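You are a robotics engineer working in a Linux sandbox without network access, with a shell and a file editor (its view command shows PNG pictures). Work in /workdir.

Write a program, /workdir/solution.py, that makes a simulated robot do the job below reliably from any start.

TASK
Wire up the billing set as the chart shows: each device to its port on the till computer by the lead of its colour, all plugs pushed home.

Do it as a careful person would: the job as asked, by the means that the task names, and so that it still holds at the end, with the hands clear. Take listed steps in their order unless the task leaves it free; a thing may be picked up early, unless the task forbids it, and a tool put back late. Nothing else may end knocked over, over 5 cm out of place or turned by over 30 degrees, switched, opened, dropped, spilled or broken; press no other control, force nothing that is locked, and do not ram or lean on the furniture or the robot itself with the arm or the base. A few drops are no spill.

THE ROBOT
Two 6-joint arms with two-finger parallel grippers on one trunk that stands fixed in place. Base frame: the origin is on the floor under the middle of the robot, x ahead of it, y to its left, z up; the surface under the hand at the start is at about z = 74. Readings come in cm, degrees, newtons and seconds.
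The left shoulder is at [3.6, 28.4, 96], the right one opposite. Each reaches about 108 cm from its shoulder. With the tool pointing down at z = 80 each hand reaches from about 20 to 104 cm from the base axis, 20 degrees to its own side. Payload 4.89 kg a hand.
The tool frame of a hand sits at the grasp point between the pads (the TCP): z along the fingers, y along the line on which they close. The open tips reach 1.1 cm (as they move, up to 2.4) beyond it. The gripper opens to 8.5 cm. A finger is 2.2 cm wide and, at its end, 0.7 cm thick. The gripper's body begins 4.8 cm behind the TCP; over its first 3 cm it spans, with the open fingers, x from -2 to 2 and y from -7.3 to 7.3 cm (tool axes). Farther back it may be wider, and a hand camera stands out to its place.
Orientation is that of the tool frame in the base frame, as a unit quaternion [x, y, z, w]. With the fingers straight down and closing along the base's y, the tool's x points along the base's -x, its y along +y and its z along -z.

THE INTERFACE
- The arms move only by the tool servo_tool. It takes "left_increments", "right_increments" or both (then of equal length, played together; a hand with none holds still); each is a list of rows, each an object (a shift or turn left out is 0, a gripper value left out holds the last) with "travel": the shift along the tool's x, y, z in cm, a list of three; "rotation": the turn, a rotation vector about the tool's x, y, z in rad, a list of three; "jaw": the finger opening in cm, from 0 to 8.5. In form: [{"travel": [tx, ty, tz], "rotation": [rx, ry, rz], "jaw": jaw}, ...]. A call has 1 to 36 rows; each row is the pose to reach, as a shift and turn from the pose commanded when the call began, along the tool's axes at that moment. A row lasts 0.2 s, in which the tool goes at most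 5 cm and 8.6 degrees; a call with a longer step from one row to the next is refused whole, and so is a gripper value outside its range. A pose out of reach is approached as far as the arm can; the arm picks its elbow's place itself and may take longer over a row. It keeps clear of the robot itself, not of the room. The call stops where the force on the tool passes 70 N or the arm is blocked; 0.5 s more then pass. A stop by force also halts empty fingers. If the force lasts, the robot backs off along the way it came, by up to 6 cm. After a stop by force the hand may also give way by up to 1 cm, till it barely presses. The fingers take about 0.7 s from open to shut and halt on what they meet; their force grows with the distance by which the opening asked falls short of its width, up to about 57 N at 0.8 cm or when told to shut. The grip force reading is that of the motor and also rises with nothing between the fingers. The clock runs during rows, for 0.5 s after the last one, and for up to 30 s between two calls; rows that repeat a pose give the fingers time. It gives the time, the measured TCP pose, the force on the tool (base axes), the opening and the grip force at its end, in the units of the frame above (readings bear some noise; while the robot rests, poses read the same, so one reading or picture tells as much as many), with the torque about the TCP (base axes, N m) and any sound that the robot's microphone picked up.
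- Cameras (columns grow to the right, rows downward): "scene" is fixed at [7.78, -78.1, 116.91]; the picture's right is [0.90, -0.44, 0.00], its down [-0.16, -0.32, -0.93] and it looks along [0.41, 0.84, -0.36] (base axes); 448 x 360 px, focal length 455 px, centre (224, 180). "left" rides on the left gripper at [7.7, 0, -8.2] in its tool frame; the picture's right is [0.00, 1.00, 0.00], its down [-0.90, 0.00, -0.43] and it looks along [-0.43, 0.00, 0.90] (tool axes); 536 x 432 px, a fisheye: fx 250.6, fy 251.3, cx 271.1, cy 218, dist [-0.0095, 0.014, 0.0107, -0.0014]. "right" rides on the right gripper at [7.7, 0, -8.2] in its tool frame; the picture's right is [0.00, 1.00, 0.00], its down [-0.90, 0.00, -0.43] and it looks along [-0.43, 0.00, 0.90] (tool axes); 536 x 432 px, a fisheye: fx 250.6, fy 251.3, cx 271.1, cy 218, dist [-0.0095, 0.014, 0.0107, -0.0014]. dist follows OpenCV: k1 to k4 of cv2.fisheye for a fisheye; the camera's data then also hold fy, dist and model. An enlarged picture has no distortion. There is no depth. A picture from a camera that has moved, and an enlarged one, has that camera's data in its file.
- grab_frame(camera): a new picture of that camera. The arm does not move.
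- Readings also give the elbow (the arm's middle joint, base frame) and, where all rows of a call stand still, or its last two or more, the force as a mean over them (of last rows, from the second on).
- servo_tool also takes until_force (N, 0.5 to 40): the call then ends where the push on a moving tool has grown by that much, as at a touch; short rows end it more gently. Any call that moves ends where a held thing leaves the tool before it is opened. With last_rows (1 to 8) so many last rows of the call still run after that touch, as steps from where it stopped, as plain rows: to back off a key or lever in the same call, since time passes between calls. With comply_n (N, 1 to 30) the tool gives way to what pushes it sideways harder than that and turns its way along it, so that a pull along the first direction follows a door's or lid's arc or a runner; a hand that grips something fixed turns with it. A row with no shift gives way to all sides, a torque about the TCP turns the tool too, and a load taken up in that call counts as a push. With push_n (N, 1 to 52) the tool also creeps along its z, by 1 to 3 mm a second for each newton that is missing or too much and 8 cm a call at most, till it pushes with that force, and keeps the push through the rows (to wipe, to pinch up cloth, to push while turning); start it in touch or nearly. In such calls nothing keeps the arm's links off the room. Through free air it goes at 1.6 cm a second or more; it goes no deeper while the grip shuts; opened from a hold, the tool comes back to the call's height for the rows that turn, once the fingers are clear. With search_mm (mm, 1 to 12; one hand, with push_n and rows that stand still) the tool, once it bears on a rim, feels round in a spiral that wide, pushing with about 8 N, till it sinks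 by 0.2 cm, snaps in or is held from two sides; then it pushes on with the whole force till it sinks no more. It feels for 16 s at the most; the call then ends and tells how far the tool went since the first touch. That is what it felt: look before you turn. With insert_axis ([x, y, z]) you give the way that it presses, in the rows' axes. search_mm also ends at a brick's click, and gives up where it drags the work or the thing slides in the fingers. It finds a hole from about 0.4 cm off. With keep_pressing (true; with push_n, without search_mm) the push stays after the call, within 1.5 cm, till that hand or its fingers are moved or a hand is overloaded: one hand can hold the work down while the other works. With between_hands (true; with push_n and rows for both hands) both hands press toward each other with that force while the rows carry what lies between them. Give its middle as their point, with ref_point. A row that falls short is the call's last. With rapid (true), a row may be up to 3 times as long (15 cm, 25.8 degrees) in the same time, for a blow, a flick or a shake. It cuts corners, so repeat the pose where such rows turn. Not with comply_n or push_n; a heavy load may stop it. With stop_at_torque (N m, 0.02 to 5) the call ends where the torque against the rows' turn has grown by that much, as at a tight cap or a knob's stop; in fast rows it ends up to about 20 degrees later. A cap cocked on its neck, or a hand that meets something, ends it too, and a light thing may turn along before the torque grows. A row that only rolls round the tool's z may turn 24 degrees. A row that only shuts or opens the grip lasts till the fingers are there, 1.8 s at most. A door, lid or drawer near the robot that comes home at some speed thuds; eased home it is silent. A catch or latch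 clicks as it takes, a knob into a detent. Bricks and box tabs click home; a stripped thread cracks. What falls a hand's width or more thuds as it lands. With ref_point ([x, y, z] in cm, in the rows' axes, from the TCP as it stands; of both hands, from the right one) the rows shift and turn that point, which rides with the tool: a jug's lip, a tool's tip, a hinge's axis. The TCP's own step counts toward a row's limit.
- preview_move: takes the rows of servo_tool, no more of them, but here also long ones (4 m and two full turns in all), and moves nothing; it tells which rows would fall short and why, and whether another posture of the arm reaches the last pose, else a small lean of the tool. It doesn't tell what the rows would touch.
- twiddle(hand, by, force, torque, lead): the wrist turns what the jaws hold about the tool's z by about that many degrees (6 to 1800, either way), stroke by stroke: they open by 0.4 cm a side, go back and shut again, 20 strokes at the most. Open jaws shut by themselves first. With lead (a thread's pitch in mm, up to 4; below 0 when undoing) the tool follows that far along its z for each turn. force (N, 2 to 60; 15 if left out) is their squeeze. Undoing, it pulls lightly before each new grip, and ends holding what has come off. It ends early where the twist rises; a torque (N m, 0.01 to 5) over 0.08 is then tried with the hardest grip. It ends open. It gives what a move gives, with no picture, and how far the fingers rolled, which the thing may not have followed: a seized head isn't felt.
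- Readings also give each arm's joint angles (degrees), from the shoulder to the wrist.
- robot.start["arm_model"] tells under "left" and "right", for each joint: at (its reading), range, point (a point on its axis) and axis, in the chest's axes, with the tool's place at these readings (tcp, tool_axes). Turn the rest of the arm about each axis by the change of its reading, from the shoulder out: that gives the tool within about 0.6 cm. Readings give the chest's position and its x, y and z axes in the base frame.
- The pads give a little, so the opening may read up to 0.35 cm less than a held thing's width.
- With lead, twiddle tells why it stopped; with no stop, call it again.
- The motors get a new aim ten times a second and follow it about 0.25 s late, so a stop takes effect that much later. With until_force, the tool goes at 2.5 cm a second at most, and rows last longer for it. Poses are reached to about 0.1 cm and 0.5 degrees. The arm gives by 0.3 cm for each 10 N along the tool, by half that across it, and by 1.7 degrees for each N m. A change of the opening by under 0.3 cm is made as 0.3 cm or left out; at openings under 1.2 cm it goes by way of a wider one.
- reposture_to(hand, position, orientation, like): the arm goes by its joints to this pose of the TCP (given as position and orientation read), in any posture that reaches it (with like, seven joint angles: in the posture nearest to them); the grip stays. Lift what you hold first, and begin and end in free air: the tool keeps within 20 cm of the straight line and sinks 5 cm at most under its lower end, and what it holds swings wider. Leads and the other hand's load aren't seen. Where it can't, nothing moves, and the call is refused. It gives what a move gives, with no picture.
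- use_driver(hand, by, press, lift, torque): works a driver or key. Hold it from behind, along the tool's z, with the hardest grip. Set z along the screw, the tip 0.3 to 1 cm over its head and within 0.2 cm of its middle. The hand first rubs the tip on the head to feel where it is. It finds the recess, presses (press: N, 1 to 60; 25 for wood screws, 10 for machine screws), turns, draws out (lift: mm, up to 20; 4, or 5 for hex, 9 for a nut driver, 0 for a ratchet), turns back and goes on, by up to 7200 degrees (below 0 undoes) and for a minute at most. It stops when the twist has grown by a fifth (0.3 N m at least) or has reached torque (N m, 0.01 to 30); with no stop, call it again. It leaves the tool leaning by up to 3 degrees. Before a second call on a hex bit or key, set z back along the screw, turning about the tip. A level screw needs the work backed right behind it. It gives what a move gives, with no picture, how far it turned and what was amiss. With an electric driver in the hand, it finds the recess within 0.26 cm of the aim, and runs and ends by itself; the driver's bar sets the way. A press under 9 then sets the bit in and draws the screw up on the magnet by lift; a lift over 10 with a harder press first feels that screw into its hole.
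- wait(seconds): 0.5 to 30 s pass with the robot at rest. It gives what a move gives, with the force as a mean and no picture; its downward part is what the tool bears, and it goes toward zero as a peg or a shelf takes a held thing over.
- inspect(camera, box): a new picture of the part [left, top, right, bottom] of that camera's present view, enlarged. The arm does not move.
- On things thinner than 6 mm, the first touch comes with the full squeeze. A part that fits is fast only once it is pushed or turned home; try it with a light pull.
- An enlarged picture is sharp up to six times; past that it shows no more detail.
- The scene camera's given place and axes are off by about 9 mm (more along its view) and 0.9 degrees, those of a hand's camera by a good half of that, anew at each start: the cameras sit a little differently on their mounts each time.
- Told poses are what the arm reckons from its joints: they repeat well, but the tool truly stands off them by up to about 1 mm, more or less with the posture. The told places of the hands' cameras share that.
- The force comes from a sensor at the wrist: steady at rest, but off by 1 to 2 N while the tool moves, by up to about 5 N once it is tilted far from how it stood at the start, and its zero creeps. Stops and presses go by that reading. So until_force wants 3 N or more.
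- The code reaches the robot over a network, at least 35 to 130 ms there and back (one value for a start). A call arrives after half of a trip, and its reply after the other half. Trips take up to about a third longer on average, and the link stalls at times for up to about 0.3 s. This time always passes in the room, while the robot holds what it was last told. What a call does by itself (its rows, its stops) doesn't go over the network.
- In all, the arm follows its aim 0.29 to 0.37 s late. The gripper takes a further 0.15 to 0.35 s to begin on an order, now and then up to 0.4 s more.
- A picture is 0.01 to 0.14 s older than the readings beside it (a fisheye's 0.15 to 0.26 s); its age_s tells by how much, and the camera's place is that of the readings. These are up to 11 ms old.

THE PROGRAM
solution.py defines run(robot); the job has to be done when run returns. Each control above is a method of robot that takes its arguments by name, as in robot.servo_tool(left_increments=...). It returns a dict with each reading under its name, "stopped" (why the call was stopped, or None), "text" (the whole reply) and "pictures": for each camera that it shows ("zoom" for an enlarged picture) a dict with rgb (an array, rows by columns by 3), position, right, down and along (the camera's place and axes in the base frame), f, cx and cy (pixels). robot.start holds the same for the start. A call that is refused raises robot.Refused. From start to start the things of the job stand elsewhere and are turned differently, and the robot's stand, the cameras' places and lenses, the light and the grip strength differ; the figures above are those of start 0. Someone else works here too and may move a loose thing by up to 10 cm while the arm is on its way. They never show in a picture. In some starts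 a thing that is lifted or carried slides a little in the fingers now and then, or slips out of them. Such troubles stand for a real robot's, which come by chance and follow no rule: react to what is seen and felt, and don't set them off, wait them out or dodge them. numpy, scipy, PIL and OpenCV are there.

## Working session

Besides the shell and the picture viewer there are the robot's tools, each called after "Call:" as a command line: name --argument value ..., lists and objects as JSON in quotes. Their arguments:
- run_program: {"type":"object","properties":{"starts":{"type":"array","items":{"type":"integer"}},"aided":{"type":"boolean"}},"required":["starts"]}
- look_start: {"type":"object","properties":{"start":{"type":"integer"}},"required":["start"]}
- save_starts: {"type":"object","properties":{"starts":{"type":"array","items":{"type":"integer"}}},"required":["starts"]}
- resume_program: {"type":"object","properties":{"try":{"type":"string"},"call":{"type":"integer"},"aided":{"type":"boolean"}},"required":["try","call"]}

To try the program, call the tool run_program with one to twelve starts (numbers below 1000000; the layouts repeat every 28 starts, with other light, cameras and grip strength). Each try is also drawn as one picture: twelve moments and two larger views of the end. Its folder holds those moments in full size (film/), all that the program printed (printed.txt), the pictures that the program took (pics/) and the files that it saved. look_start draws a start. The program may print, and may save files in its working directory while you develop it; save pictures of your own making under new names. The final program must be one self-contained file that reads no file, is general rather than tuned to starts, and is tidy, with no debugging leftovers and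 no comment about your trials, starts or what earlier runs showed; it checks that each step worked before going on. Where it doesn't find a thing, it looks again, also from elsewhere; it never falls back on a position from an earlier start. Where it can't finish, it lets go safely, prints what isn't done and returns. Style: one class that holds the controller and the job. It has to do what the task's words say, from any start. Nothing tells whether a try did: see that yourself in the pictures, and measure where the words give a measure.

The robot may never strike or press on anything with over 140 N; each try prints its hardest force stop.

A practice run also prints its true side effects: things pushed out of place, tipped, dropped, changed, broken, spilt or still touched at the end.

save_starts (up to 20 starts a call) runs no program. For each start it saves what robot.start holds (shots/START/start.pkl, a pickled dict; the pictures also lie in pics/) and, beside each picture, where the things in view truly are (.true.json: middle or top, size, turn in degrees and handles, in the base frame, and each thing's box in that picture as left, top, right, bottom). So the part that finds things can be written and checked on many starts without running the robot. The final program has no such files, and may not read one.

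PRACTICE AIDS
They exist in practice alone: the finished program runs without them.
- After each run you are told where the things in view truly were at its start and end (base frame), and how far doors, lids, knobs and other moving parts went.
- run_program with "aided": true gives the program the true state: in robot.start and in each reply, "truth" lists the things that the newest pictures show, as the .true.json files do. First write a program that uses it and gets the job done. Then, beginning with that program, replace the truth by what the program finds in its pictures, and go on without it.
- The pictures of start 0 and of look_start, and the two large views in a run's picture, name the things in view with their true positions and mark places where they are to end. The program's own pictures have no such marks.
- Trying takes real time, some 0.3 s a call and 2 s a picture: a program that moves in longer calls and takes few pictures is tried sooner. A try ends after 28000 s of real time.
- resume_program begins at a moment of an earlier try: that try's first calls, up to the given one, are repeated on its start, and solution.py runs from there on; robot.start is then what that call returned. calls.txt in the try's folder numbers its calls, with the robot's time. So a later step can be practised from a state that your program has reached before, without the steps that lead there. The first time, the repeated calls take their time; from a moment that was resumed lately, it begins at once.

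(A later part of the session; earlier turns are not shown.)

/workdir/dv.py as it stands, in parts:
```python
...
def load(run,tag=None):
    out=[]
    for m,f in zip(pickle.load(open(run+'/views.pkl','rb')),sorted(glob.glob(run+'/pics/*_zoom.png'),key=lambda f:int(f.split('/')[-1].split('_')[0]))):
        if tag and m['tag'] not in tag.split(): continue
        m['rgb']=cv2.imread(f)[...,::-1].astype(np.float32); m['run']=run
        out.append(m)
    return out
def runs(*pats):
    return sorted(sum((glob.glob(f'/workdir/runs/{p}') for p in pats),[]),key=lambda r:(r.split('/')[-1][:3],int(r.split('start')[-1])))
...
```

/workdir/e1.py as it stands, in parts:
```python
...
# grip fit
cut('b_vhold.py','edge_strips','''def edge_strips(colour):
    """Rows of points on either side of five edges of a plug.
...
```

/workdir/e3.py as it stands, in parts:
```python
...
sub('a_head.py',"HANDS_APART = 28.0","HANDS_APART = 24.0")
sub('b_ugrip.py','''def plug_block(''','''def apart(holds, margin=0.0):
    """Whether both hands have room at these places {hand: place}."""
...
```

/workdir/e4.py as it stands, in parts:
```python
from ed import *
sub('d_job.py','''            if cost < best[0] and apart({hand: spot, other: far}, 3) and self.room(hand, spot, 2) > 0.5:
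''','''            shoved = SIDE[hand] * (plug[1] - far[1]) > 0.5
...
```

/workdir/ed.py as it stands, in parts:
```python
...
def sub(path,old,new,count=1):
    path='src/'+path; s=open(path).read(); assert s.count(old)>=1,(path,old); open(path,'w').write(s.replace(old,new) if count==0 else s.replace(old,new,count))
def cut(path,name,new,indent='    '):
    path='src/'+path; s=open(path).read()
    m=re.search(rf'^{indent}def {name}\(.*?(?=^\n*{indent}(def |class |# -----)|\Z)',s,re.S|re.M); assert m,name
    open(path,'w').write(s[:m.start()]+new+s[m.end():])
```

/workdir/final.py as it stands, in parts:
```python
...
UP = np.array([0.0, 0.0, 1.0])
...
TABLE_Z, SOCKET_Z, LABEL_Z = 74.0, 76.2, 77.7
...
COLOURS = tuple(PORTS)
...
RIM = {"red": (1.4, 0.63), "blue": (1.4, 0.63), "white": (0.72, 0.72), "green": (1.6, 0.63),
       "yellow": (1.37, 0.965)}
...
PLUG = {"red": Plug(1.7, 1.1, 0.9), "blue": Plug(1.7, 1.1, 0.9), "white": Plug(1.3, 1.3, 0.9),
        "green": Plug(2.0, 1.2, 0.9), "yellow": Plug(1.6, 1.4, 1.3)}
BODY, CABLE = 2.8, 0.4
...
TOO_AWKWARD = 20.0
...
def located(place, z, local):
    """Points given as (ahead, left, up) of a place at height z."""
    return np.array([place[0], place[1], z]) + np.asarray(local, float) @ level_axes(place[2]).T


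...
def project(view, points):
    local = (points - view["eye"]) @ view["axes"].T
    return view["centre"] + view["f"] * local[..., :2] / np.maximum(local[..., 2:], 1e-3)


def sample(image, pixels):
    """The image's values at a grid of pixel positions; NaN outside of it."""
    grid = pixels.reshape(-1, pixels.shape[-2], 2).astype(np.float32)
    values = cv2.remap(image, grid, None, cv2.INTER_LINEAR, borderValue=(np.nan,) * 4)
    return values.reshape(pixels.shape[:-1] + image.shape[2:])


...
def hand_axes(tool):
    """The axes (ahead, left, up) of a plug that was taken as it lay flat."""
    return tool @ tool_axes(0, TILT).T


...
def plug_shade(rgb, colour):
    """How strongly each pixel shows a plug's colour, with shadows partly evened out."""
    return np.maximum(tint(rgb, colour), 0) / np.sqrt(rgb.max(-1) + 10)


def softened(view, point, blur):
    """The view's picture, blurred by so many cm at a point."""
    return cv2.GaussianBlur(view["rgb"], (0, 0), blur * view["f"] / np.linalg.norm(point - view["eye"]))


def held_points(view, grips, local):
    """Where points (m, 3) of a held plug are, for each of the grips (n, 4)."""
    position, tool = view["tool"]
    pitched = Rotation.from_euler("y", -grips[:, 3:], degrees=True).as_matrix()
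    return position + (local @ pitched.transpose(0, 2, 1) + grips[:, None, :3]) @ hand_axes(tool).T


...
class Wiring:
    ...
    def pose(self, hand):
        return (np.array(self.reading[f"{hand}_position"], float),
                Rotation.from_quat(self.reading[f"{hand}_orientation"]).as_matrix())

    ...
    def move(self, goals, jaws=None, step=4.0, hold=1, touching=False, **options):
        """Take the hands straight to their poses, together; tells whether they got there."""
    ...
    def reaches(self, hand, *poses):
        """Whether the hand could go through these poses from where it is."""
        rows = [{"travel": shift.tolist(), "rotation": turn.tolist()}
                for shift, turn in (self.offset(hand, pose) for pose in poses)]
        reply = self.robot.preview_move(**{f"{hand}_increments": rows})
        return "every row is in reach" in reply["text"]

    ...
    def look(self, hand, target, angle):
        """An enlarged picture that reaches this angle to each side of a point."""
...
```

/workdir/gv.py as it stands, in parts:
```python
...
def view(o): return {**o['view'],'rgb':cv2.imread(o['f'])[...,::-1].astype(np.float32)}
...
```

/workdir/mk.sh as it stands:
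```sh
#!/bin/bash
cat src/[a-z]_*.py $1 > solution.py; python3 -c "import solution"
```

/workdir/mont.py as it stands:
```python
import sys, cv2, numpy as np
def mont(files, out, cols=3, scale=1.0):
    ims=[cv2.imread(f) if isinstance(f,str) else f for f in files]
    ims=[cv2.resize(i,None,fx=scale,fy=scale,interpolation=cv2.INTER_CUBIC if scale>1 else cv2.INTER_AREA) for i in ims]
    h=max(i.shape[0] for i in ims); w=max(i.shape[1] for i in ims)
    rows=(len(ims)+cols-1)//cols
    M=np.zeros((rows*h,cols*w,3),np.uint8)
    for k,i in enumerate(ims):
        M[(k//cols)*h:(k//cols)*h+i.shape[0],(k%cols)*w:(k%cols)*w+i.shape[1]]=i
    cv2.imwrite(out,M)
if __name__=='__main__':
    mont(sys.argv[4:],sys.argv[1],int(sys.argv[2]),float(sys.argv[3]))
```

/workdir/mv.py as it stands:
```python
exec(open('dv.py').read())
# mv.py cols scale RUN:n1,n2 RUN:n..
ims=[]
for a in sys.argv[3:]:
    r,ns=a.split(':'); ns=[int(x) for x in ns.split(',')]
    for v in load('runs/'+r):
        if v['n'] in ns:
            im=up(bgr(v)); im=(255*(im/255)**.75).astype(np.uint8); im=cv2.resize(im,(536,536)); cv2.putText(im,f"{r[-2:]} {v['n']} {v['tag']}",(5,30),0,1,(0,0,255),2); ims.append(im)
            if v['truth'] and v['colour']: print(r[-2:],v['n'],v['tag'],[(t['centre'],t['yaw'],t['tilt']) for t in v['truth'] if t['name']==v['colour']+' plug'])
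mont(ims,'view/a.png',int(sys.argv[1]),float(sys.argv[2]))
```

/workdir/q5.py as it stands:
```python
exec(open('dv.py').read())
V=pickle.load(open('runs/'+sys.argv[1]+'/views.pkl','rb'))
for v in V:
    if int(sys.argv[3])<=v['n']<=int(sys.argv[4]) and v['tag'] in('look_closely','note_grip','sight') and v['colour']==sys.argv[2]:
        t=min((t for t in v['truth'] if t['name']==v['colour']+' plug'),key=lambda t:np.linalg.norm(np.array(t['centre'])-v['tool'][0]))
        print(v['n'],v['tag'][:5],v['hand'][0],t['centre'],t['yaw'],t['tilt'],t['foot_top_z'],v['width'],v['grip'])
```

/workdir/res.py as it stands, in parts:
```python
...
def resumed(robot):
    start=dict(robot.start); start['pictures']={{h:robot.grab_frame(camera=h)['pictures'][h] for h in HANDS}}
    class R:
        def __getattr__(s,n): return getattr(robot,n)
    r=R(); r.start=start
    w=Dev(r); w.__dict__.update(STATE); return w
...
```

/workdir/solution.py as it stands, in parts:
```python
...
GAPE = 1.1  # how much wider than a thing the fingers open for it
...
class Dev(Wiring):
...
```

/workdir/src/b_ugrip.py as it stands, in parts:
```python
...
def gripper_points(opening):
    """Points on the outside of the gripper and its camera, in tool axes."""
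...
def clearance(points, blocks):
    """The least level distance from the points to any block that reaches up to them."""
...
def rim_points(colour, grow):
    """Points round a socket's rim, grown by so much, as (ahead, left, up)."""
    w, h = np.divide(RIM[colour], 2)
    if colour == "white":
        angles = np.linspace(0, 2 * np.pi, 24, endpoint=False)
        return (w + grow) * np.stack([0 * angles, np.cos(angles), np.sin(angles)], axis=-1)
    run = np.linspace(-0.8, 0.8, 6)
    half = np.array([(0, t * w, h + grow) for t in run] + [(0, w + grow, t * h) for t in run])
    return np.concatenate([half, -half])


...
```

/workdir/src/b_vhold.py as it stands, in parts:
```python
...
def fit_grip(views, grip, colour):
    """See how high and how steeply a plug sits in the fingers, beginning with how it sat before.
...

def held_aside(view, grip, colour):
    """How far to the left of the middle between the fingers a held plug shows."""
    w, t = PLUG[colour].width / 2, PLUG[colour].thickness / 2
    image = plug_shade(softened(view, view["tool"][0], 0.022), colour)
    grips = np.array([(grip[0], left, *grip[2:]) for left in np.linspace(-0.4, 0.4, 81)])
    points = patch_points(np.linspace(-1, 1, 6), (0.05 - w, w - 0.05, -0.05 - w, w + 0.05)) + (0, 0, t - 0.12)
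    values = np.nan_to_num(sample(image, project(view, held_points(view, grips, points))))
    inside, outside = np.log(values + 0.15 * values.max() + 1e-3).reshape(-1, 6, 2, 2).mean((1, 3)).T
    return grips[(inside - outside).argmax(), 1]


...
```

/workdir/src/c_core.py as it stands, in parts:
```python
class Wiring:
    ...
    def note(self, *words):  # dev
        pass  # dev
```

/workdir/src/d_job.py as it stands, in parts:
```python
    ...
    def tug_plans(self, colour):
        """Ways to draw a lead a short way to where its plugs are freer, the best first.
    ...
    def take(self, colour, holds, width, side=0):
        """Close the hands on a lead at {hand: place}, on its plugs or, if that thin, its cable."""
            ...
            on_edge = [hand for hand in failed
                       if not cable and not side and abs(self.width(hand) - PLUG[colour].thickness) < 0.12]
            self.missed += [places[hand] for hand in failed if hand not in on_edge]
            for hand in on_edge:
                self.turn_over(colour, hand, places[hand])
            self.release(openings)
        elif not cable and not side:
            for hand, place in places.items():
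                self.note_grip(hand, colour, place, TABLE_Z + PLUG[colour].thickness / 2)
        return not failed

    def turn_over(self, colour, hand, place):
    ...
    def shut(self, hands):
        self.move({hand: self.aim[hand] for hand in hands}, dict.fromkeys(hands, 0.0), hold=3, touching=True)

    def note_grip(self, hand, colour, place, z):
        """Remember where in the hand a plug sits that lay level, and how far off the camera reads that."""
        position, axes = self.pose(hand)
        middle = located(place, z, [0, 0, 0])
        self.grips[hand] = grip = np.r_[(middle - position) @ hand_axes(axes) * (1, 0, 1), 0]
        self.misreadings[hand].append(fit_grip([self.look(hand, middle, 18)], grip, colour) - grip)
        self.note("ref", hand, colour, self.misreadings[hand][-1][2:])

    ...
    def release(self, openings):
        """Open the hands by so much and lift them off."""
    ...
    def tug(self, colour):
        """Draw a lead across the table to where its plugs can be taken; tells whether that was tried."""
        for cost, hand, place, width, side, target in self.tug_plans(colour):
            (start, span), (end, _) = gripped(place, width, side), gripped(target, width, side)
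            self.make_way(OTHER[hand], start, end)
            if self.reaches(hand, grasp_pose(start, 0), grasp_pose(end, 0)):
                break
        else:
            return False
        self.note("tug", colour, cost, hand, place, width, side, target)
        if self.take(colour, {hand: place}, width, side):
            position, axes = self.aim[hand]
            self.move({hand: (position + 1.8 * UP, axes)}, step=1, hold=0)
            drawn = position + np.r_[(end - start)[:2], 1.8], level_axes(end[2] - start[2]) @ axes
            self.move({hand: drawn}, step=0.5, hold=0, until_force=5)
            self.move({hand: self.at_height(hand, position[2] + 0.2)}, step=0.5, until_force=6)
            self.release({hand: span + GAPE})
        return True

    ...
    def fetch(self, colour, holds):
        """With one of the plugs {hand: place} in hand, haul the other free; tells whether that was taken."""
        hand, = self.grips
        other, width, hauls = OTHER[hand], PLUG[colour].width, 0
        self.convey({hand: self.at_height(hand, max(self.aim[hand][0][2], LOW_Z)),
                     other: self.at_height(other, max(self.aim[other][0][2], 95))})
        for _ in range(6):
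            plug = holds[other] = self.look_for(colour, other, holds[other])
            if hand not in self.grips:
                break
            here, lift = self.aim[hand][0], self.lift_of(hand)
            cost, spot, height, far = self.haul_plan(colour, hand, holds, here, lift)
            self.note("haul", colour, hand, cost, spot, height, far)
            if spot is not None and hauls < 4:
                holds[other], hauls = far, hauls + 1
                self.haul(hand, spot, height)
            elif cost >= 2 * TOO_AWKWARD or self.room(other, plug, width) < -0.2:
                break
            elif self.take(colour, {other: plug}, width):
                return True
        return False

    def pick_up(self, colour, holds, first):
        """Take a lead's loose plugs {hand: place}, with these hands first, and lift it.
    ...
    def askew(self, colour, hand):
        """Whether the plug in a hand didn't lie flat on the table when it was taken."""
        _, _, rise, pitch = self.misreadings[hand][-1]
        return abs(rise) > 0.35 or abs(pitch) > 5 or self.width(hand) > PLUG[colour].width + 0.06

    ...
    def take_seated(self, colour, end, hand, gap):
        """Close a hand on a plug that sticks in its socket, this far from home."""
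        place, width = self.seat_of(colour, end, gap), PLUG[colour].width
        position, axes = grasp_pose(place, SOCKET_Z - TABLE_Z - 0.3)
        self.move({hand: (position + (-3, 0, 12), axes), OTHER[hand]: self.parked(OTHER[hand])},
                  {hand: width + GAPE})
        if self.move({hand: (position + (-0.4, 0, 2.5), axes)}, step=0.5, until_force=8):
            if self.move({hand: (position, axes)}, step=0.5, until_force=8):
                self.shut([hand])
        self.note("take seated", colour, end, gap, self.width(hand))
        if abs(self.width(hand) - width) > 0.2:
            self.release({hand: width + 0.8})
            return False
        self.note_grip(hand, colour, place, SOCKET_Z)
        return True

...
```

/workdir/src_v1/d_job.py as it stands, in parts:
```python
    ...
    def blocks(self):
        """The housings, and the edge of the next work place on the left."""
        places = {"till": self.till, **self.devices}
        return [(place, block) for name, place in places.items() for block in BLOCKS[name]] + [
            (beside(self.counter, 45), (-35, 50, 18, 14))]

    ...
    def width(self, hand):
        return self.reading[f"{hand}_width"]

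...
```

View /workdir/view/a.png

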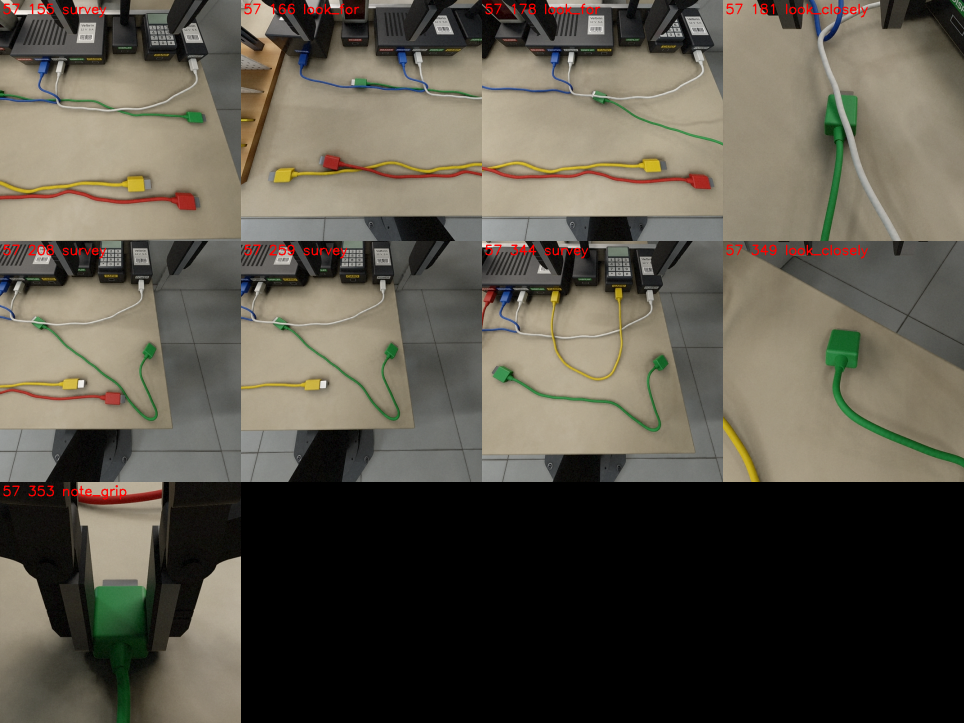

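```bash
cd /workdir && for r in runs/03[234]_*; do n=$(grep -cE '\] haul .*\] (21|24|27|30) \[' $r/log.txt); l=$(grep -c 'LAY DOWN' $r/log.txt); [ $n -gt 0 -o $l -gt 0 ] && echo -n "$(basename $r):$n/$l  "; done; echo; cat ng.py; cat rf.py; python3 mv.py 4 0.55 034_start157:353,354,388,486 >/dev/null
```

```text
032_start115:2/0  032_start117:1/0  032_start119:1/0  032_start121:6/2  032_start124:3/1  032_start64:2/1  032_start90:2/0  032_start92:2/1  033_start114:3/0  033_start116:1/0  033_start130:1/0  033_start132:3/0  033_start138:2/0  034_start120:1/1  034_start123:2/1  034_start126:1/0  034_start127:2/0  034_start129:2/1  034_start131:5/0  034_start135:0/1  034_start142:1/0  034_start144:1/0  034_start145:2/0  034_start146:2/1  034_start157:2/25  
exec(open('dv.py').read())
import re,glob
for r in sorted(sum((glob.glob('runs/'+p) for p in sys.argv[1:]),[])):
    V={v['n']:v for v in pickle.load(open(r+'/views.pkl','rb'))}
    L=open(r+'/log.txt').read().split('\n'); h=None
    for k,l in enumerate(L):
        if '] plan' in l: h=None
        m=re.search(r'\] haul.*\] (\d+) \[',l)
        if m: h=int(m[1])
        m=re.match(r'\[(\d+) \d+s\] ref (\w+) (\w+) \[(.*?)\]',l)
        if not m or not V[int(m[1])]['truth']: continue
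        v=V[int(m[1])]; rise,pitch=map(float,m[4].split())
        t=min((t for t in v['truth'] if t['name']==m[3]+' plug'),key=lambda t:np.linalg.norm(np.array(t['centre'])-v['tool'][0]))
        dz=t['centre'][2]-74-PLUG[m[3]][1]/2
        if dz>1.2: continue
        nxt=next((x for x in L[k:] if re.search(rf'\] (SLID|grip) {m[2]} ',x)),None); later=''
        if nxt:
            w=V[int(nxt.split()[0][1:])]; u=min((t for t in w['truth'] if t['name']==m[3]+' plug'),key=lambda t:np.linalg.norm(np.array(t['centre'])-w['tool'][0]))
            later=f"-> dz {u['centre'][2]-76.2:.1f} tilt {u['tilt']} fit {nxt[nxt.rindex('[')+1:nxt.rindex(']')]}"
        if abs(t['tilt']-90)>2 or abs(dz)>.15 or (h or 0)>=21 or (nxt and abs(u['tilt']-90)>3): print(r[5:8],r[14:],m[1],m[3],'h',h,f'ref {rise} {pitch} | dz {dz:.2f} tilt {t["tilt"]}',later)
exec(open('dv.py').read())
import re,glob,collections
T=collections.Counter(); G=collections.defaultdict(list)
for r in sorted(sum((glob.glob('runs/'+p) for p in sys.argv[1:]),[])):
    for l in open(r+'/log.txt'):
        m=re.match(r'\[(\d+) \d+s\] ref (\w+) (\w+) \[(.*?)\]',l)
        if m:
            rise,pitch=map(float,m[4].split()); T[(round(rise/.1),int(pitch))]+=1
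        if re.search(r'\] (check|CHECK)',l):
            w=l.split(); G[w[3]].append(float(w[-1]))
ps=sorted({p for _,p in T}); print('    ',*[f'{p:4d}' for p in ps])
for r in sorted({r for r,_ in T}): print(f'{r/10:4.1f}',*[f'{T[r,p] or "":>4}' for p in ps])
for c,g in G.items(): print(c,len(g),sorted(collections.Counter(np.round(g,2).tolist()).items()))
```

View /workdir/view/a.png

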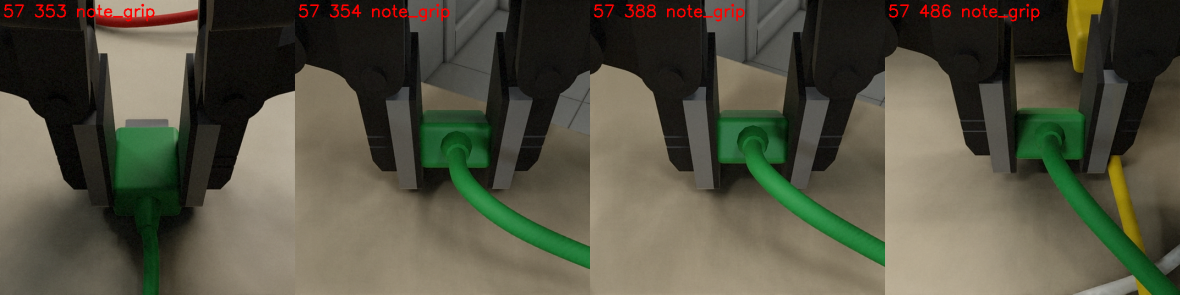

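```bash
cd /workdir && cat > nd.py <<'E'
exec(open('dv.py').read())
D=[]
for r in runs('02[6-9]_*','03[0-4]_*'):
    try: V=pickle.load(open(r+'/views.pkl','rb'))
    except Exception: continue
    F=sorted(glob.glob(r+'/pics/*_zoom.png'),key=lambda f:int(f.split('/')[-1].split('_')[0]))
    for v,f in zip(V,F):
        if v['tag']!='note_grip' or not v['truth'] or v['grip'] is None: continue
        c=v['colour']
        T=[t for t in v['truth'] if t['name']==c+' plug']
        if not T: continue
        t=min(T,key=lambda t:np.linalg.norm(np.array(t['centre'])-v['tool'][0]))
        d=(np.array(t['centre'])-v['tool'][0])@hand_axes(v['tool'][1])-v['grip'][:3]
        if np.linalg.norm(d)>2.5: continue
        D.append(dict(v={k:v[k] for k in('eye','axes','f','centre','tool','grip','n','width')},file=f,c=c,d=d,p=t['tilt']-90,run=r.split('/')[-1]))
pickle.dump(D,open('nd.pkl','wb'))
print(len(D), collections.Counter(int(round(x['p']/5)*5) for x in D))
print(np.median([x['d'] for x in D],0), [ (x['run'][:3]+x['run'][9:],x['v']['n'],x['c'][0],x['p'],x['d'].round(1).tolist()) for x in D if abs(x['p'])>3 and '157' not in x['run']])
E
python3 nd.py
```

```text
532 Counter({0: 495, -30: 21, -5: 7, -10: 4, -35: 3, -15: 1, 5: 1})
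[ 0.04 -0.03  0.05] [('02786', 49, 'b', -6, [-0.1, -0.1, 0.1]), ('02792', 116, 'b', -11, [-0.3, 0.0, 0.5]), ('02795', 122, 'b', -4, [0.0, -0.0, 0.1]), ('027101', 356, 'g', -15, [-2.2, 0.2, 0.4]), ('027101', 437, 'g', -5, [-0.1, -0.0, 0.1]), ('03264', 114, 'b', -5, [-0.1, 0.0, 0.1]), ('03292', 115, 'b', -7, [-0.1, -0.0, 0.1]), ('032124', 239, 'w', -4, [0.1, -0.0, 0.1]), ('034120', 115, 'b', -8, [0.1, 0.0, 0.3]), ('034129', 56, 'b', -9, [0.0, -0.0, 0.2]), ('034142', 49, 'b', -6, [-0.1, -0.0, 0.2]), ('034146', 116, 'b', -9, [0.0, 0.1, 0.4])]
```

```bash
cd /workdir && cat > nd2.py <<'E'
exec(open('dv.py').read())
D=pickle.load(open('nd.pkl','rb'))
import random; random.seed(1)
S=[x for x in D if abs(x['p'])>3]+random.sample([x for x in D if abs(x['p'])<=3],130)
def resting(grip,colour,pitches):
    w,t,tip=PLUG[colour]; p=np.radians(-pitches)
    low=np.maximum(BODY/2*np.sin(p)+t/2*np.cos(p),(BODY/2+tip)*np.sin(p)+(RIM[colour][1]/2-0.1)*np.cos(p))
    return low-t/2
def fit2(view,grip,colour):
    a,w,t=BODY/2,PLUG[colour].width/2,PLUG[colour].thickness/2
    steps=np.array(list(itertools.product([0],[0],np.arange(-.3,.51,.04),np.arange(-42,1,2))))
    steps[:,2]+=resting(grip,colour,steps[:,3])
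    rgb=softened(view,view['tool'][0],0.022)
    im=plug_shade(rgb,colour)
    middle=np.linspace(-0.7,0.7,6)*w; flanks=np.outer((-1,1),np.linspace(0.45,w-0.1,3)).ravel()
    rows=[(a-0.15,middle,t-0.15),(a,middle,t),(0.15-a,flanks,0.15-t),(-a,flanks,-t)]
    P=np.array([(x,y,z) for x,ys,z in rows for y in ys])
    val=np.nan_to_num(sample(im,project(view,held_points(view,grip+steps,P)))).reshape(len(steps),2,2,6)
    L=np.log(val+0.1*val.max()+1e-3).mean(3)
    ch=L[:,:,0]-L[:,:,1]
    sc=ch.sum(1)
    k=sc.argmax(); return steps[k],ch[k]
for x in S:
    v=dict(x['v'],rgb=cv2.imread(x['file'])[...,::-1].astype(np.float32))
    s,ch=fit2(v,v['grip'],x['c']); x['fit']=s; x['ch']=ch
for x in S:
    if abs(x['p'])>3 or x['fit'][3]<-10: print(x['run'][:3]+x['run'][9:],x['v']['n'],x['c'][0],x['p'],x['d'][[0,2]],'fit',x['fit'][2:],x['ch'])
for c in COLOURS: print(c,sorted(collections.Counter(int(x['fit'][3]) for x in S if x['c']==c and abs(x['p'])<=3).items()))
E
python3 nd2.py | cut -c1-120
```

```text
02786 49 b -6 [-0.07  0.15] fit [ 0.23 -2.  ] [1.85 2.31]
02792 116 b -11 [-0.25  0.45] fit [ 0.37 -8.  ] [2.38 2.28]
02795 122 b -4 [0.05 0.05] fit [0.18 0.  ] [1.73 2.22]
027101 356 g -15 [-2.15  0.4 ] fit [  1.43 -36.  ] [0.01 0.03]
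027101 437 g -5 [-0.12  0.1 ] fit [-0.06  0.  ] [1.75 1.45]
03264 114 b -5 [-0.14  0.15] fit [ 0.29 -8.  ] [2.24 1.55]
03292 115 b -7 [-0.1   0.15] fit [ 0.16 -6.  ] [2.39 2.26]
032124 239 w -4 [0.06 0.05] fit [ 0.16 -6.  ] [0.35 0.9 ]
034120 115 b -8 [0.05 0.25] fit [ 0.12 -6.  ] [2.08 2.02]
034129 56 b -9 [0.05 0.25] fit [ 0.04 -6.  ] [2.3  1.68]
034142 49 b -6 [-0.1   0.15] fit [ 0.08 -6.  ] [1.8  2.09]
034146 116 b -9 [0.01 0.35] fit [ 0.36 -6.  ] [2.33 2.19]
034157 354 g -29 [-0.02  0.6 ] fit [  0.81 -28.  ] [1.12 1.66]
034157 371 g -29 [0.04 0.6 ] fit [  0.78 -26.  ] [1.12 1.69]
034157 388 g -32 [0.08 0.7 ] fit [  0.96 -30.  ] [0.99 1.4 ]
034157 486 g -35 [0.05 0.8 ] fit [  0.94 -32.  ] [1.46 1.56]
034157 552 g -32 [0.08 0.7 ] fit [  0.88 -30.  ] [1.58 1.54]
034157 612 g -32 [-0.01  0.7 ] fit [  0.8 -30. ] [1.61 1.3 ]
034157 673 g -31 [0.04 0.7 ] fit [  0.77 -28.  ] [1.6  1.69]
034157 734 g -33 [0.06 0.7 ] fit [  0.88 -30.  ] [1.59 1.53]
034157 795 g -30 [0.01 0.7 ] fit [  0.77 -28.  ] [1.6  1.61]
034157 857 g -32 [0.02 0.7 ] fit [  0.84 -30.  ] [1.55 1.51]
034157 918 g -32 [0.07 0.7 ] fit [  0.84 -30.  ] [1.55 1.5 ]
034157 979 g -32 [0.03 0.7 ] fit [  0.8 -30. ] [1.54 1.47]
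034157 1040 g -31 [0.01 0.7 ] fit [  0.77 -28.  ] [1.55 1.67]
034157 1101 g -32 [0.02 0.7 ] fit [  0.81 -28.  ] [1.53 1.6 ]
034157 1162 g -32 [0.  0.7] fit [  0.81 -28.  ] [1.55 1.55]
034157 1224 g -29 [0.05 0.6 ] fit [  0.73 -28.  ] [1.62 1.6 ]
034157 1285 g -32 [0.09 0.7 ] fit [  0.8 -30. ] [1.5  1.62]
034157 1346 g -32 [0.12 0.7 ] fit [  0.88 -30.  ] [1.57 1.4 ]
034157 1407 g -35 [0.11 0.8 ] fit [  0.94 -32.  ] [1.45 1.14]
034157 1467 g -32 [0.08 0.7 ] fit [  0.8 -30. ] [1.56 1.55]
034157 1529 g -32 [0.15 0.7 ] fit [  0.88 -30.  ] [1.58 1.56]
034157 1589 g -32 [0.11 0.7 ] fit [  0.8 -30. ] [1.53 1.51]
034157 1650 g -32 [0.04 0.7 ] fit [  0.84 -30.  ] [1.52 1.53]
034157 1710 g -32 [0.04 0.7 ] fit [  0.77 -28.  ] [1.56 1.5 ]
032121 101 b 0 [-0.03  0.05] fit [  0.38 -12.  ] [1.32 2.23]
red [(-4, 1), (-2, 11), (0, 23)]
blue [(-12, 1), (-4, 1), (-2, 5), (0, 17)]
white [(-2, 6), (0, 10)]
green [(-2, 1), (0, 27)]
yellow [(-4, 1), (-2, 6), (0, 20)]
```

```bash
cd /workdir && cp -r src src_v9 && cat > /tmp/e.py <<'E'
exec(open('ed.py').read())
sub('b_vhold.py','''def held_aside(view, grip, colour):''','''def nose_rise(colour, pitch):
    """How much higher a plug's middle is than when it lies flat, if it rests on its nose at this pitch."""
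    _, thickness, tip = PLUG[colour]
    sine, cosine = np.sin(np.radians(-pitch)), np.cos(np.radians(pitch))
    on_edge = (BODY * sine + thickness * cosine) / 2
    on_tip = (BODY / 2 + tip) * sine + (RIM[colour][1] / 2 - 0.1) * cosine
    return np.maximum(on_edge, on_tip) - thickness / 2


def resting_pitch(view, grip, colour):
    """See by its outline how steeply a plug rests on its nose, given the grip if it lay flat."""
    a, w, t = BODY / 2, PLUG[colour].width / 2, PLUG[colour].thickness / 2
    steps = np.array([(0, 0, nose_rise(colour, pitch) + rise, pitch)
                      for rise in np.arange(-0.3, 0.51, 0.04) for pitch in range(-42, 1, 2)])
    middle = np.linspace(-0.7, 0.7, 6) * w
    flanks = np.outer((-1, 1), np.linspace(0.45, w - 0.1, 3)).ravel()
    rows = [(a - 0.15, middle, t - 0.15), (0.15 - a, flanks, 0.15 - t), (a, middle, t), (-a, flanks, -t)]
    points = np.array([(ahead, left, up) for ahead, lefts, up in rows for left in lefts])
    image = plug_shade(softened(view, view["tool"][0], 0.022), colour)
    values = np.nan_to_num(sample(image, project(view, held_points(view, grip + steps, points))))
    inside, outside = np.log(values + 0.1 * values.max() + 1e-3).reshape(len(steps), 2, -1).mean(2).T
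    return steps[(inside - outside).argmax(), 3]


def held_aside(view, grip, colour):''')
sub('d_job.py','''                self.note_grip(hand, colour, place, TABLE_Z + PLUG[colour].thickness / 2)
        return not failed
''','''                self.square_grip(hand, colour, located(place, TABLE_Z + PLUG[colour].thickness / 2, [0, 0, 0]))
        return not failed

    def square_grip(self, hand, colour, middle):
        """Note how a plug sits that was just taken with its middle here.

        If a bend in its cable stands it on its nose, it is taken anew with the tool at that slope.
        """
        pitch = resting_pitch(self.note_grip(hand, colour, middle), self.grips[hand], colour)
        if pitch > -14:
            return
        (position, axes), width = self.aim[hand], PLUG[colour].width
        turn = Rotation.from_rotvec(np.radians(-pitch) * hand_axes(axes)[:, 1]).as_matrix()
        rise = nose_rise(colour, pitch)
        position, axes = middle + rise * UP + turn @ (position - middle), turn @ axes
        self.note("ON NOSE", hand, colour, pitch)
        if (clearance(position + gripper_points(width + 0.6) @ axes.T, self.blocks()) < 1
                or not self.reaches(hand, (position, axes))):
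            self.grips[hand] += (0, 0, rise, pitch)
            return
        self.move({hand: self.aim[hand]}, {hand: width + 0.6}, hold=3, touching=True)
        self.move({hand: (position, axes)}, step=0.5, hold=2, until_force=10)
        self.shut([hand])
        if hand in self.grips:
            self.note_grip(hand, colour, middle + rise * UP)
''')
cut('d_job.py','note_grip','''    def note_grip(self, hand, colour, middle):
        """Remember where in the hand a plug sits, and how far off the camera reads that; gives its view."""
        position, axes = self.pose(hand)
        view = self.look(hand, middle, 18)
        self.grips[hand] = grip = np.r_[(middle - position) @ hand_axes(axes) * (1, 0, 1), 0]
        self.misreadings[hand].append(fit_grip([view], grip, colour) - grip)
        self.note("ref", hand, colour, self.misreadings[hand][-1][2:])
        return view
''')
sub('d_job.py','self.note_grip(hand, colour, place, SOCKET_Z)','self.note_grip(hand, colour, located(place, SOCKET_Z, [0, 0, 0]))')
sub('d_job.py','''        return abs(rise) > 0.35 or abs(pitch) > 5 or self.width(hand) > PLUG[colour].width + 0.06''','''        pitch = max(abs(pitch), abs(self.grips[hand][3]))
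        return abs(rise) > 0.35 or pitch > 5 or self.width(hand) > PLUG[colour].width + 0.06''')
sub('d_job.py','''            elif self.take(colour, {other: plug}, width):
                return True
''','''            elif self.take(colour, {other: plug}, width):
                return True
            elif cost >= TOO_AWKWARD:
                break
''')
sub('b_ugrip.py','''    run = np.linspace(-0.8, 0.8, 6)
    half = np.array([(0, t * w, h + grow) for t in run] + [(0, w + grow, t * h) for t in run])''','''    parts = np.linspace(-0.8, 0.8, 6)
    half = np.array([(0, t * w, h + grow) for t in parts] + [(0, w + grow, t * h) for t in parts])''')
sub('d_job.py','for cost, hand, place, width, side, target in self.tug_plans(colour):','for _, hand, place, width, side, target in self.tug_plans(colour):')
sub('d_job.py','self.note("tug", colour, cost, hand,','self.note("tug", colour, hand,')
E
python3 /tmp/e.py; cat ed.py; grep -n -A14 'def note_grip' src/d_job.py; grep -nE '^\s*34[0-4]|^\s*33[5-9]' runs/034_start157/calls.txt | cut -c1-120; grep -E '^\[3[0-4][0-9] ' runs/034_start157/log.txt | tail -5 | cut -c1-150
```

```text
import re
def sub(path,old,new,count=1):
    path='src/'+path; s=open(path).read(); assert s.count(old)>=1,(path,old); open(path,'w').write(s.replace(old,new) if count==0 else s.replace(old,new,count))
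def cut(path,name,new,indent='    '):
    path='src/'+path; s=open(path).read()
    m=re.search(rf'^{indent}def {name}\(.*?(?=^\n*{indent}(def |class |# -----)|\Z)',s,re.S|re.M); assert m,name
    open(path,'w').write(s[:m.start()]+new+s[m.end():])
393:    def note_grip(self, hand, colour, middle):
394-        """Remember where in the hand a plug sits, and how far off the camera reads that; gives its view."""
395-        position, axes = self.pose(hand)
396-        view = self.look(hand, middle, 18)
397-        self.grips[hand] = grip = np.r_[(middle - position) @ hand_axes(axes) * (1, 0, 1), 0]
398-        self.misreadings[hand].append(fit_grip([view], grip, colour) - grip)
399-        self.note("ref", hand, colour, self.misreadings[hand][-1][2:])
400-        return view
401-
402-    def follow_grip(self, hand, views, colour, tolerance):
403-        """Tell whether the tip of a held plug has slid by more than this, and note how it sits then."""
404-        expected = self.grips[hand] * (1, 0, 1, 1) + np.median(self.misreadings[hand], axis=0)
405-        seen = fit_grip(views, expected, colour)
406-        _, _, rise, pitch = seen - expected
407-        tip_rise = rise + (BODY / 2 + PLUG[colour].tip) * np.radians(pitch)
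335:335 490.1 s servo_tool
336:336 491.2 s servo_tool
337:337 492.8 s servo_tool
338:338 495.5 s servo_tool
339:339 495.6 s inspect
340:340 496.0 s inspect
341:341 496.6 s inspect
342:342 499.1 s servo_tool
343:343 499.2 s inspect
344:344 499.3 s inspect
[326 478s] grip left yellow [0.05 0.  ] 0.03
[334 488s] push yellow till 0.4:-0 0.7:5 1.0:8 1.2:12 1.3:15 1.7:11
[344 499s] survey {g:([39 10 69] [ 40 -22 -56])}
[344 499s] order g {b:rw w:by}
[344 499s] plan green 0.00 (left right)
```

```bash
cd /workdir && cat > /tmp/e.py <<'E'
exec(open('ed.py').read())
sub('d_job.py','''            self.note_grip(hand, colour, middle + rise * UP)
''','''            self.note_grip(hand, colour, middle + rise * UP)
        else:
            self.release({hand: width + GAPE})
''')
sub('d_job.py','''                self.square_grip(hand, colour, located(place, TABLE_Z + PLUG[colour].thickness / 2, [0, 0, 0]))
''','''                self.square_grip(hand, colour, np.r_[place[:2], TABLE_Z + PLUG[colour].thickness / 2])
''')
sub('d_job.py','self.note_grip(hand, colour, located(place, SOCKET_Z, [0, 0, 0]))','self.note_grip(hand, colour, np.r_[place[:2], SOCKET_Z])')
E
python3 /tmp/e.py; cat > b3.py <<'E'
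def run(robot):
    w = resumed(robot)
    w.find_counter = lambda: None
    w.calibrate = lambda hand: None
    w.run()
    w.note('END', len(w.filled))
E
python3 res.py 034_start157 338 b3.py; python3 -c "import ast;ast.parse(open('/workdir/solution.py').read())"
```

```text
(no output)
```

Call:
resume_program --try "034_start157" --call 338 --aided true

```text
start 157: the program ran to its end; ended at 659 s after 127 calls; force stops 0; side effects: none; picture: runs/035_start157/film.png
truly, at the start (base frame, cm): blue lead middle [52.6, 11.7, 74.3]; blue plug middle [52.5, 33.8, 74.5], turned 0.0 degrees; blue plug middle [52.7, -10.4, 74.5], turned -180.0 degrees; red lead middle [32.3, 7.8, 74.3]; red plug middle [34.4, 29.8, 74.6], turned -10.0 degrees; red plug middle [31.6, -14.3, 74.5], turned 177.0 degrees; green lead middle [46.6, 2.7, 74.3]; green plug middle [49.1, 24.6, 74.6], turned -7.0 degrees; green plug middle [44.2, -19.2, 74.6], turned 176.0 degrees; yellow lead middle [33.4, 15.9, 74.3]; yellow plug middle [32.6, 38.2, 74.7], turned 1.0 degrees; yellow plug middle [33.9, -6.4, 74.7], turned -179.0 degrees; white lead middle [43.9, 11.2, 74.4]; white plug middle [41.5, 33.2, 74.6], turned 6.0 degrees; white plug middle [46.3, -10.7, 74.7], turned -175.0 degrees; slotted upright middle [58.5, 50.8, 86.2], turned -90.0 degrees
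truly, at the end (base frame, cm): blue lead middle [48.7, 22.1, 75.1]; blue plug middle [54.7, 38.4, 76.2], turned -90.0 degrees; blue plug middle [55.0, 14.1, 76.3], turned -88.0 degrees; red lead middle [45.4, 23.9, 75.0]; red plug middle [58.1, 25.8, 76.2], turned -91.0 degrees; red plug middle [55.1, 18.2, 76.2], turned -90.0 degrees; green lead middle [47.1, -3.3, 75.2]; green plug middle [55.1, 6.2, 76.2], turned -90.0 degrees; green plug middle [58.1, -4.9, 76.2], turned -90.0 degrees; yellow lead middle [44.4, -6.3, 74.9]; yellow plug middle [55.3, 2.2, 76.2], turned -90.0 degrees; yellow plug middle [56.3, -13.4, 76.2], turned -90.0 degrees; white lead middle [47.8, -4.3, 75.0]; white plug middle [55.1, 10.2, 76.2], turned -91.0 degrees; white plug middle [55.6, -21.2, 76.2], turned -92.0 degrees; back panel middle [46.7, 55.3, 79.4], turned -90.0 degrees
```

```bash
cd /workdir && cut -c1-170 runs/035_start157/log.txt | head -30; cat runs/035_start157/printed.txt | head; grep -n "ON NOSE" src/d_job.py
```

```text
[7 500s] survey {g:([39 10 67] [ 40 -22 -56])}
[7 500s] order g {b:rw w:by}
[7 500s] plan green 0.00 (left right)
[16 510s] ref left green [ 0.11 -2.  ]
[17 510s] ref right green [-0.43  6.  ]
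[17 510s] ON NOSE right green -28.00
[22 516s] ref right green [ 0.2 -6. ]
[22 516s] lift green () 0.00
[24 519s] RETAKE green right
[24 519s] LAY DOWN green right [ 0.55 -0.   -2.16  0.  ] [ 46.83 -19.71 -74.17] 32.20
[32 534s] look for green right ([ 46.81 -20.08 -63.  ]) [ 46.83 -19.71 -74.17]
[32 534s] haul green left 0.00 None None [ 46.81 -20.08 -63.  ]
[39 543s] ref right green [-0.64 12.  ]
[39 543s] ON NOSE right green -26.00
[44 549s] ref right green [ 0.17 -6.  ]
[44 549s] lift green () 0.00
[46 551s] RETAKE green right
[46 551s] LAY DOWN green right [ 0.61 -0.   -2.18  0.  ] [ 40.92 -19.4  -85.16] 30.28
[54 567s] look for green right ([ 40.81 -20.08 -66.  ]) [ 40.92 -19.4  -85.16]
[54 567s] haul green left 0.00 None None [ 40.81 -20.08 -66.  ]
[61 576s] ref right green [-0.19  0.  ]
[61 576s] ON NOSE right green -30.00
[66 582s] ref right green [ 0.14 -4.  ]
[66 582s] lift green () 0.00
[71 591s] rim green device 0.98 green [0.07 0.01]
[73 594s] rim green device 0.98 green [ 0.06 -0.01]
[73 594s] grip right green [ 0.08 -2.  ] 0.03
[81 604s] push green device 0.5:0 0.7:7 0.8:11 1.0:14 1.0:20 1.4:14
[87 616s] rim green till 0.99 green [-0.31 -0.05]
[89 618s] rim green till 0.99 green [0.01 0.02]
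345:        self.note("ON NOSE", hand, colour, pitch)
```

```bash
cd /workdir && python3 q5.py 035_start157 green 10 80 | grep ' r ' | cut -c1-110; tail -14 runs/035_start157/log.txt | cut -c1-130
```

```text
12 look_ r [40.6, -21.3, 75.3] -153.0 59 [73.6, 77.0] 3.16 None
17 note_ r [40.7, -21.2, 75.3] -152.0 60 [73.6, 76.9] 2.0 None
22 note_ r [40.6, -21.3, 75.3] -152.0 58 [73.6, 77.1] 2.0 [ 0.53 -0.   -2.18  0.  ]
35 look_ r [46.8, -20.0, 75.2] -152.0 62 [73.6, 76.8] 3.08 None
39 note_ r [46.7, -20.1, 75.2] -150.0 62 [73.6, 76.8] 2.0 None
44 note_ r [46.8, -20.0, 75.2] -150.0 62 [73.6, 76.8] 2.0 [ 0.57  0.   -2.17  0.  ]
57 look_ r [40.9, -20.0, 75.3] -155.0 59 [73.6, 77.0] 3.12 None
61 note_ r [40.8, -20.1, 75.3] -152.0 59 [73.6, 77.0] 2.0 None
66 note_ r [40.8, -20.1, 75.3] -152.0 59 [73.6, 77.0] 2.0 [ 0.6   0.   -2.11  0.  ]
71 sight r [53.6, -4.9, 76.2] -91.0 89 [75.6, 76.8] 2.0 [ 0.64  0.03 -2.18  0.  ]
73 sight r [55.8, -5.0, 76.2] -90.0 89 [75.5, 76.8] 2.0 [ 0.64  0.03 -2.18  0.  ]
[89 618s] rim green till 0.99 green [0.01 0.02]
[89 618s] grip left green [0.05 0.  ] 0.01
[96 627s] push green till 0.5:-0 0.7:6 0.9:14 1.1:15 1.4:13
[105 638s] check blue device [0.13 0.   0.  ] 0.79 0.02 0.25 0.55 0.05
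[107 640s] check red device [0.16 0.01 0.  ] 0.78 0.02 0.13 0.63 -0.00
[109 642s] check red till [0.01 0.   0.  ] 0.89 0.01 0.10 0.72 0.05
[111 643s] check blue till [-0.14  0.01  0.  ] 0.80 0.01 0.11 0.75 0.05
[113 647s] check white till [-0.1  -0.02  0.  ] 0.97 0.01 -0.01 0.49 -0.00
[115 648s] check green till [-0.12 -0.01  0.  ] 0.63 0.02 0.18 0.87 -0.00
[117 650s] check yellow till [-0.17  0.01  0.  ] 0.60 0.01 0.39 0.76 -0.00
[119 652s] check green device [0.1  0.01 0.  ] 0.39 0.02 0.10 0.74 -0.00
[121 653s] check yellow device [0.08 0.02 0.  ] 0.66 0.02 0.35 0.64 -0.00
[123 655s] check white device [ 0.06 -0.01  0.  ] 0.98 0.02 0.02 0.48 0.10
[125 659s] END 10
```

```bash
cd /workdir && cat > /tmp/e.py <<'E'
exec(open('ed.py').read())
sub('b_vhold.py','(RIM[colour][1] / 2 - 0.1) * cosine','(RIM[colour][1] / 2 - 0.2) * cosine')
sub('b_vhold.py','''    """See by its outline how steeply a plug rests on its nose, given the grip if it lay flat."""''','''    """See by its outline how steeply a plug rests on its nose, given the grip if it lay flat.

    Its rounded edges make it seem 3 degrees flatter than it is.
    """''')
sub('b_vhold.py','return steps[(inside - outside).argmax(), 3]','return steps[(inside - outside).argmax(), 3] - 3')
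sub('d_job.py','if pitch > -14:','if pitch > -16:')
E
python3 /tmp/e.py; python3 res.py 034_start157 338 b3.py; python3 - <<'E'
exec(open('/workdir/dv.py').read())
D=pickle.load(open('/workdir/nd.pkl','rb'))
R=collections.defaultdict(list)
for x in D:
    v=dict(x['v'],rgb=cv2.imread(x['file'])[...,::-1].astype(np.float32))
    p=resting_pitch(v,v['grip'],x['c'])
    R[int(round(x['p']/5)*5)].append(int(p-x['p']))
    if p<=-12 and x['p']>-20: print(x['run'],v['n'],x['c'],x['p'],p)
for k in sorted(R): print(k,sorted(collections.Counter(R[k]).items()))
E
```

```text
027_start90 112 blue -1 -21.0
027_start92 261 white 0 -15.0
027_start99 150 white 0 -13.0
027_start101 356 green -15 -41.0
032_start92 253 white 0 -13.0
032_start121 101 blue 0 -15.0
032_start121 175 white 0 -13.0
-35 [(0, 3)]
-30 [(-2, 2), (-1, 14), (0, 3), (1, 2)]
-15 [(-26, 1)]
-10 [(-1, 1), (0, 3)]
-5 [(-6, 1), (-5, 1), (-3, 1), (-2, 1), (1, 2), (2, 1)]
0 [(-20, 1), (-15, 2), (-13, 3), (-11, 2), (-7, 7), (-5, 77), (-4, 11), (-3, 376), (-2, 14), (-1, 2)]
5 [(-6, 1)]
```

Call:
resume_program --try "034_start157" --call 338 --aided true

```text
start 157: the program ran to its end; ended at 626 s after 105 calls; force stops 0; side effects: none; picture: runs/036_start157/film.png
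truly, at the start (base frame, cm): blue lead middle [52.6, 11.7, 74.3]; blue plug middle [52.5, 33.8, 74.5], turned 0.0 degrees; blue plug middle [52.7, -10.4, 74.5], turned -180.0 degrees; red lead middle [32.3, 7.8, 74.3]; red plug middle [34.4, 29.8, 74.6], turned -10.0 degrees; red plug middle [31.6, -14.3, 74.5], turned 177.0 degrees; green lead middle [46.6, 2.7, 74.3]; green plug middle [49.1, 24.6, 74.6], turned -7.0 degrees; green plug middle [44.2, -19.2, 74.6], turned 176.0 degrees; yellow lead middle [33.4, 15.9, 74.3]; yellow plug middle [32.6, 38.2, 74.7], turned 1.0 degrees; yellow plug middle [33.9, -6.4, 74.7], turned -179.0 degrees; white lead middle [43.9, 11.2, 74.4]; white plug middle [41.5, 33.2, 74.6], turned 6.0 degrees; white plug middle [46.3, -10.7, 74.7], turned -175.0 degrees; slotted upright middle [58.5, 50.8, 86.2], turned -90.0 degrees
truly, at the end (base frame, cm): blue lead middle [48.7, 22.1, 75.1]; blue plug middle [54.7, 38.4, 76.2], turned -90.0 degrees; blue plug middle [55.0, 14.1, 76.3], turned -88.0 degrees; red lead middle [45.4, 23.9, 75.0]; red plug middle [58.1, 25.8, 76.2], turned -91.0 degrees; red plug middle [55.1, 18.2, 76.2], turned -90.0 degrees; green lead middle [47.1, -3.2, 75.2]; green plug middle [55.1, 6.2, 76.2], turned -90.0 degrees; green plug middle [58.1, -4.9, 76.2], turned -90.0 degrees; yellow lead middle [44.4, -6.3, 74.9]; yellow plug middle [55.3, 2.2, 76.2], turned -90.0 degrees; yellow plug middle [56.3, -13.4, 76.2], turned -90.0 degrees; white lead middle [47.8, -4.3, 75.0]; white plug middle [55.1, 10.2, 76.2], turned -91.0 degrees; white plug middle [55.6, -21.2, 76.2], turned -92.0 degrees; back panel middle [46.7, 55.3, 79.4], turned -90.0 degrees
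```

```bash
cd /workdir && cut -c1-130 runs/036_start157/log.txt | sed -n 4,16p; python3 mv.py 4 0.5 027_start90:112 032_start121:101,175 027_start92:261 | cut -c1-100
```

```text
[16 510s] ref left green [ 0.23 -4.  ]
[17 510s] ref right green [-0.37  4.  ]
[17 510s] ON NOSE right green -31.00
[22 516s] ref right green [ 0.2 -6. ]
[22 516s] lift green () 0.00
[24 519s] RETAKE green right
[24 519s] LAY DOWN green right [ 0.58 -0.   -2.14  0.  ] [ 45.91 -19.82 -75.9 ] 29.82
[32 534s] look for green right ([ 45.81 -20.21 -69.  ]) [ 45.91 -19.82 -75.9 ]
[32 534s] haul green left 0.00 None None [ 45.81 -20.21 -69.  ]
[39 543s] ref right green [-0.49  8.  ]
[39 543s] ON NOSE right green -29.00
[44 549s] ref right green [ 0.17 -2.  ]
[44 549s] lift green () 0.00
90 112 note_grip [([31.5, 31.3, 94.2], 20.0, 90), ([44.6, 2.6, 75.0], -150.0, 89)]
21 101 note_grip [([37.4, 19.3, 91.2], 15.0, 90), ([47.5, -18.1, 74.6], -169.0, 90)]
21 175 note_grip [([36.8, 20.3, 74.6], -3.0, 90), ([38.6, -23.9, 74.7], -178.0, 90)]
92 261 note_grip [([37.8, 11.2, 74.7], 3.0, 90), ([40.7, -32.9, 74.7], -176.0, 90)]
```

View /workdir/view/a.png

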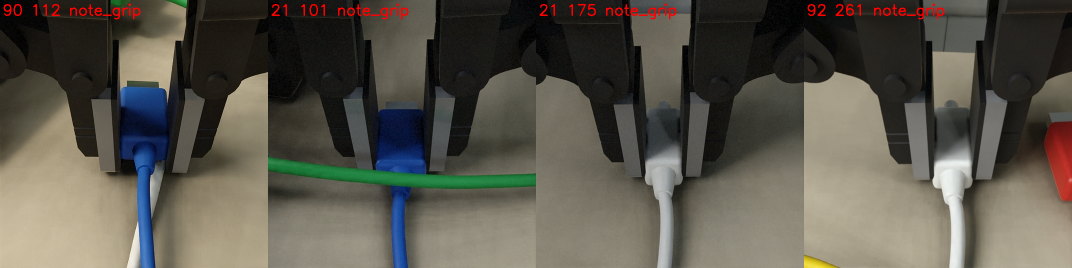

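```bash
cd /workdir && python3 - <<'E'
import pickle,glob
for r in sorted(glob.glob('runs/03*')+glob.glob('runs/02[5-9]*')):
    try: V=pickle.load(open(r+'/views.pkl','rb'))
    except Exception: continue
    n=[v['n'] for v in V if v['tag']=='find_again']
    if n: print(r,n)
E
cat > x_moved.py <<'E'

_plug_in = Dev.plug_in
FAKE = {("yellow", "device"): (1.5, -5, 6), ("green", "till"): (-1, 7, -4), ("blue", "device"): (2, -7, 0), ("white", "till"): (2.5, -2, 0)}
def plug_in(s, colour, end, hand):
    d = FAKE.pop((colour, end), None)
    if d is not None:
        name = "till" if end == "till" else colour
        s.places[name] = s.places[name] + d
        s.note("FAKE", colour, end, d)
    return _plug_in(s, colour, end, hand)
Dev.plug_in = plug_in
E
./mk.sh x_moved.py; tail -5 solution.py
```

```text
        name = "till" if end == "till" else colour
        s.places[name] = s.places[name] + d
        s.note("FAKE", colour, end, d)
    return _plug_in(s, colour, end, hand)
Dev.plug_in = plug_in
```

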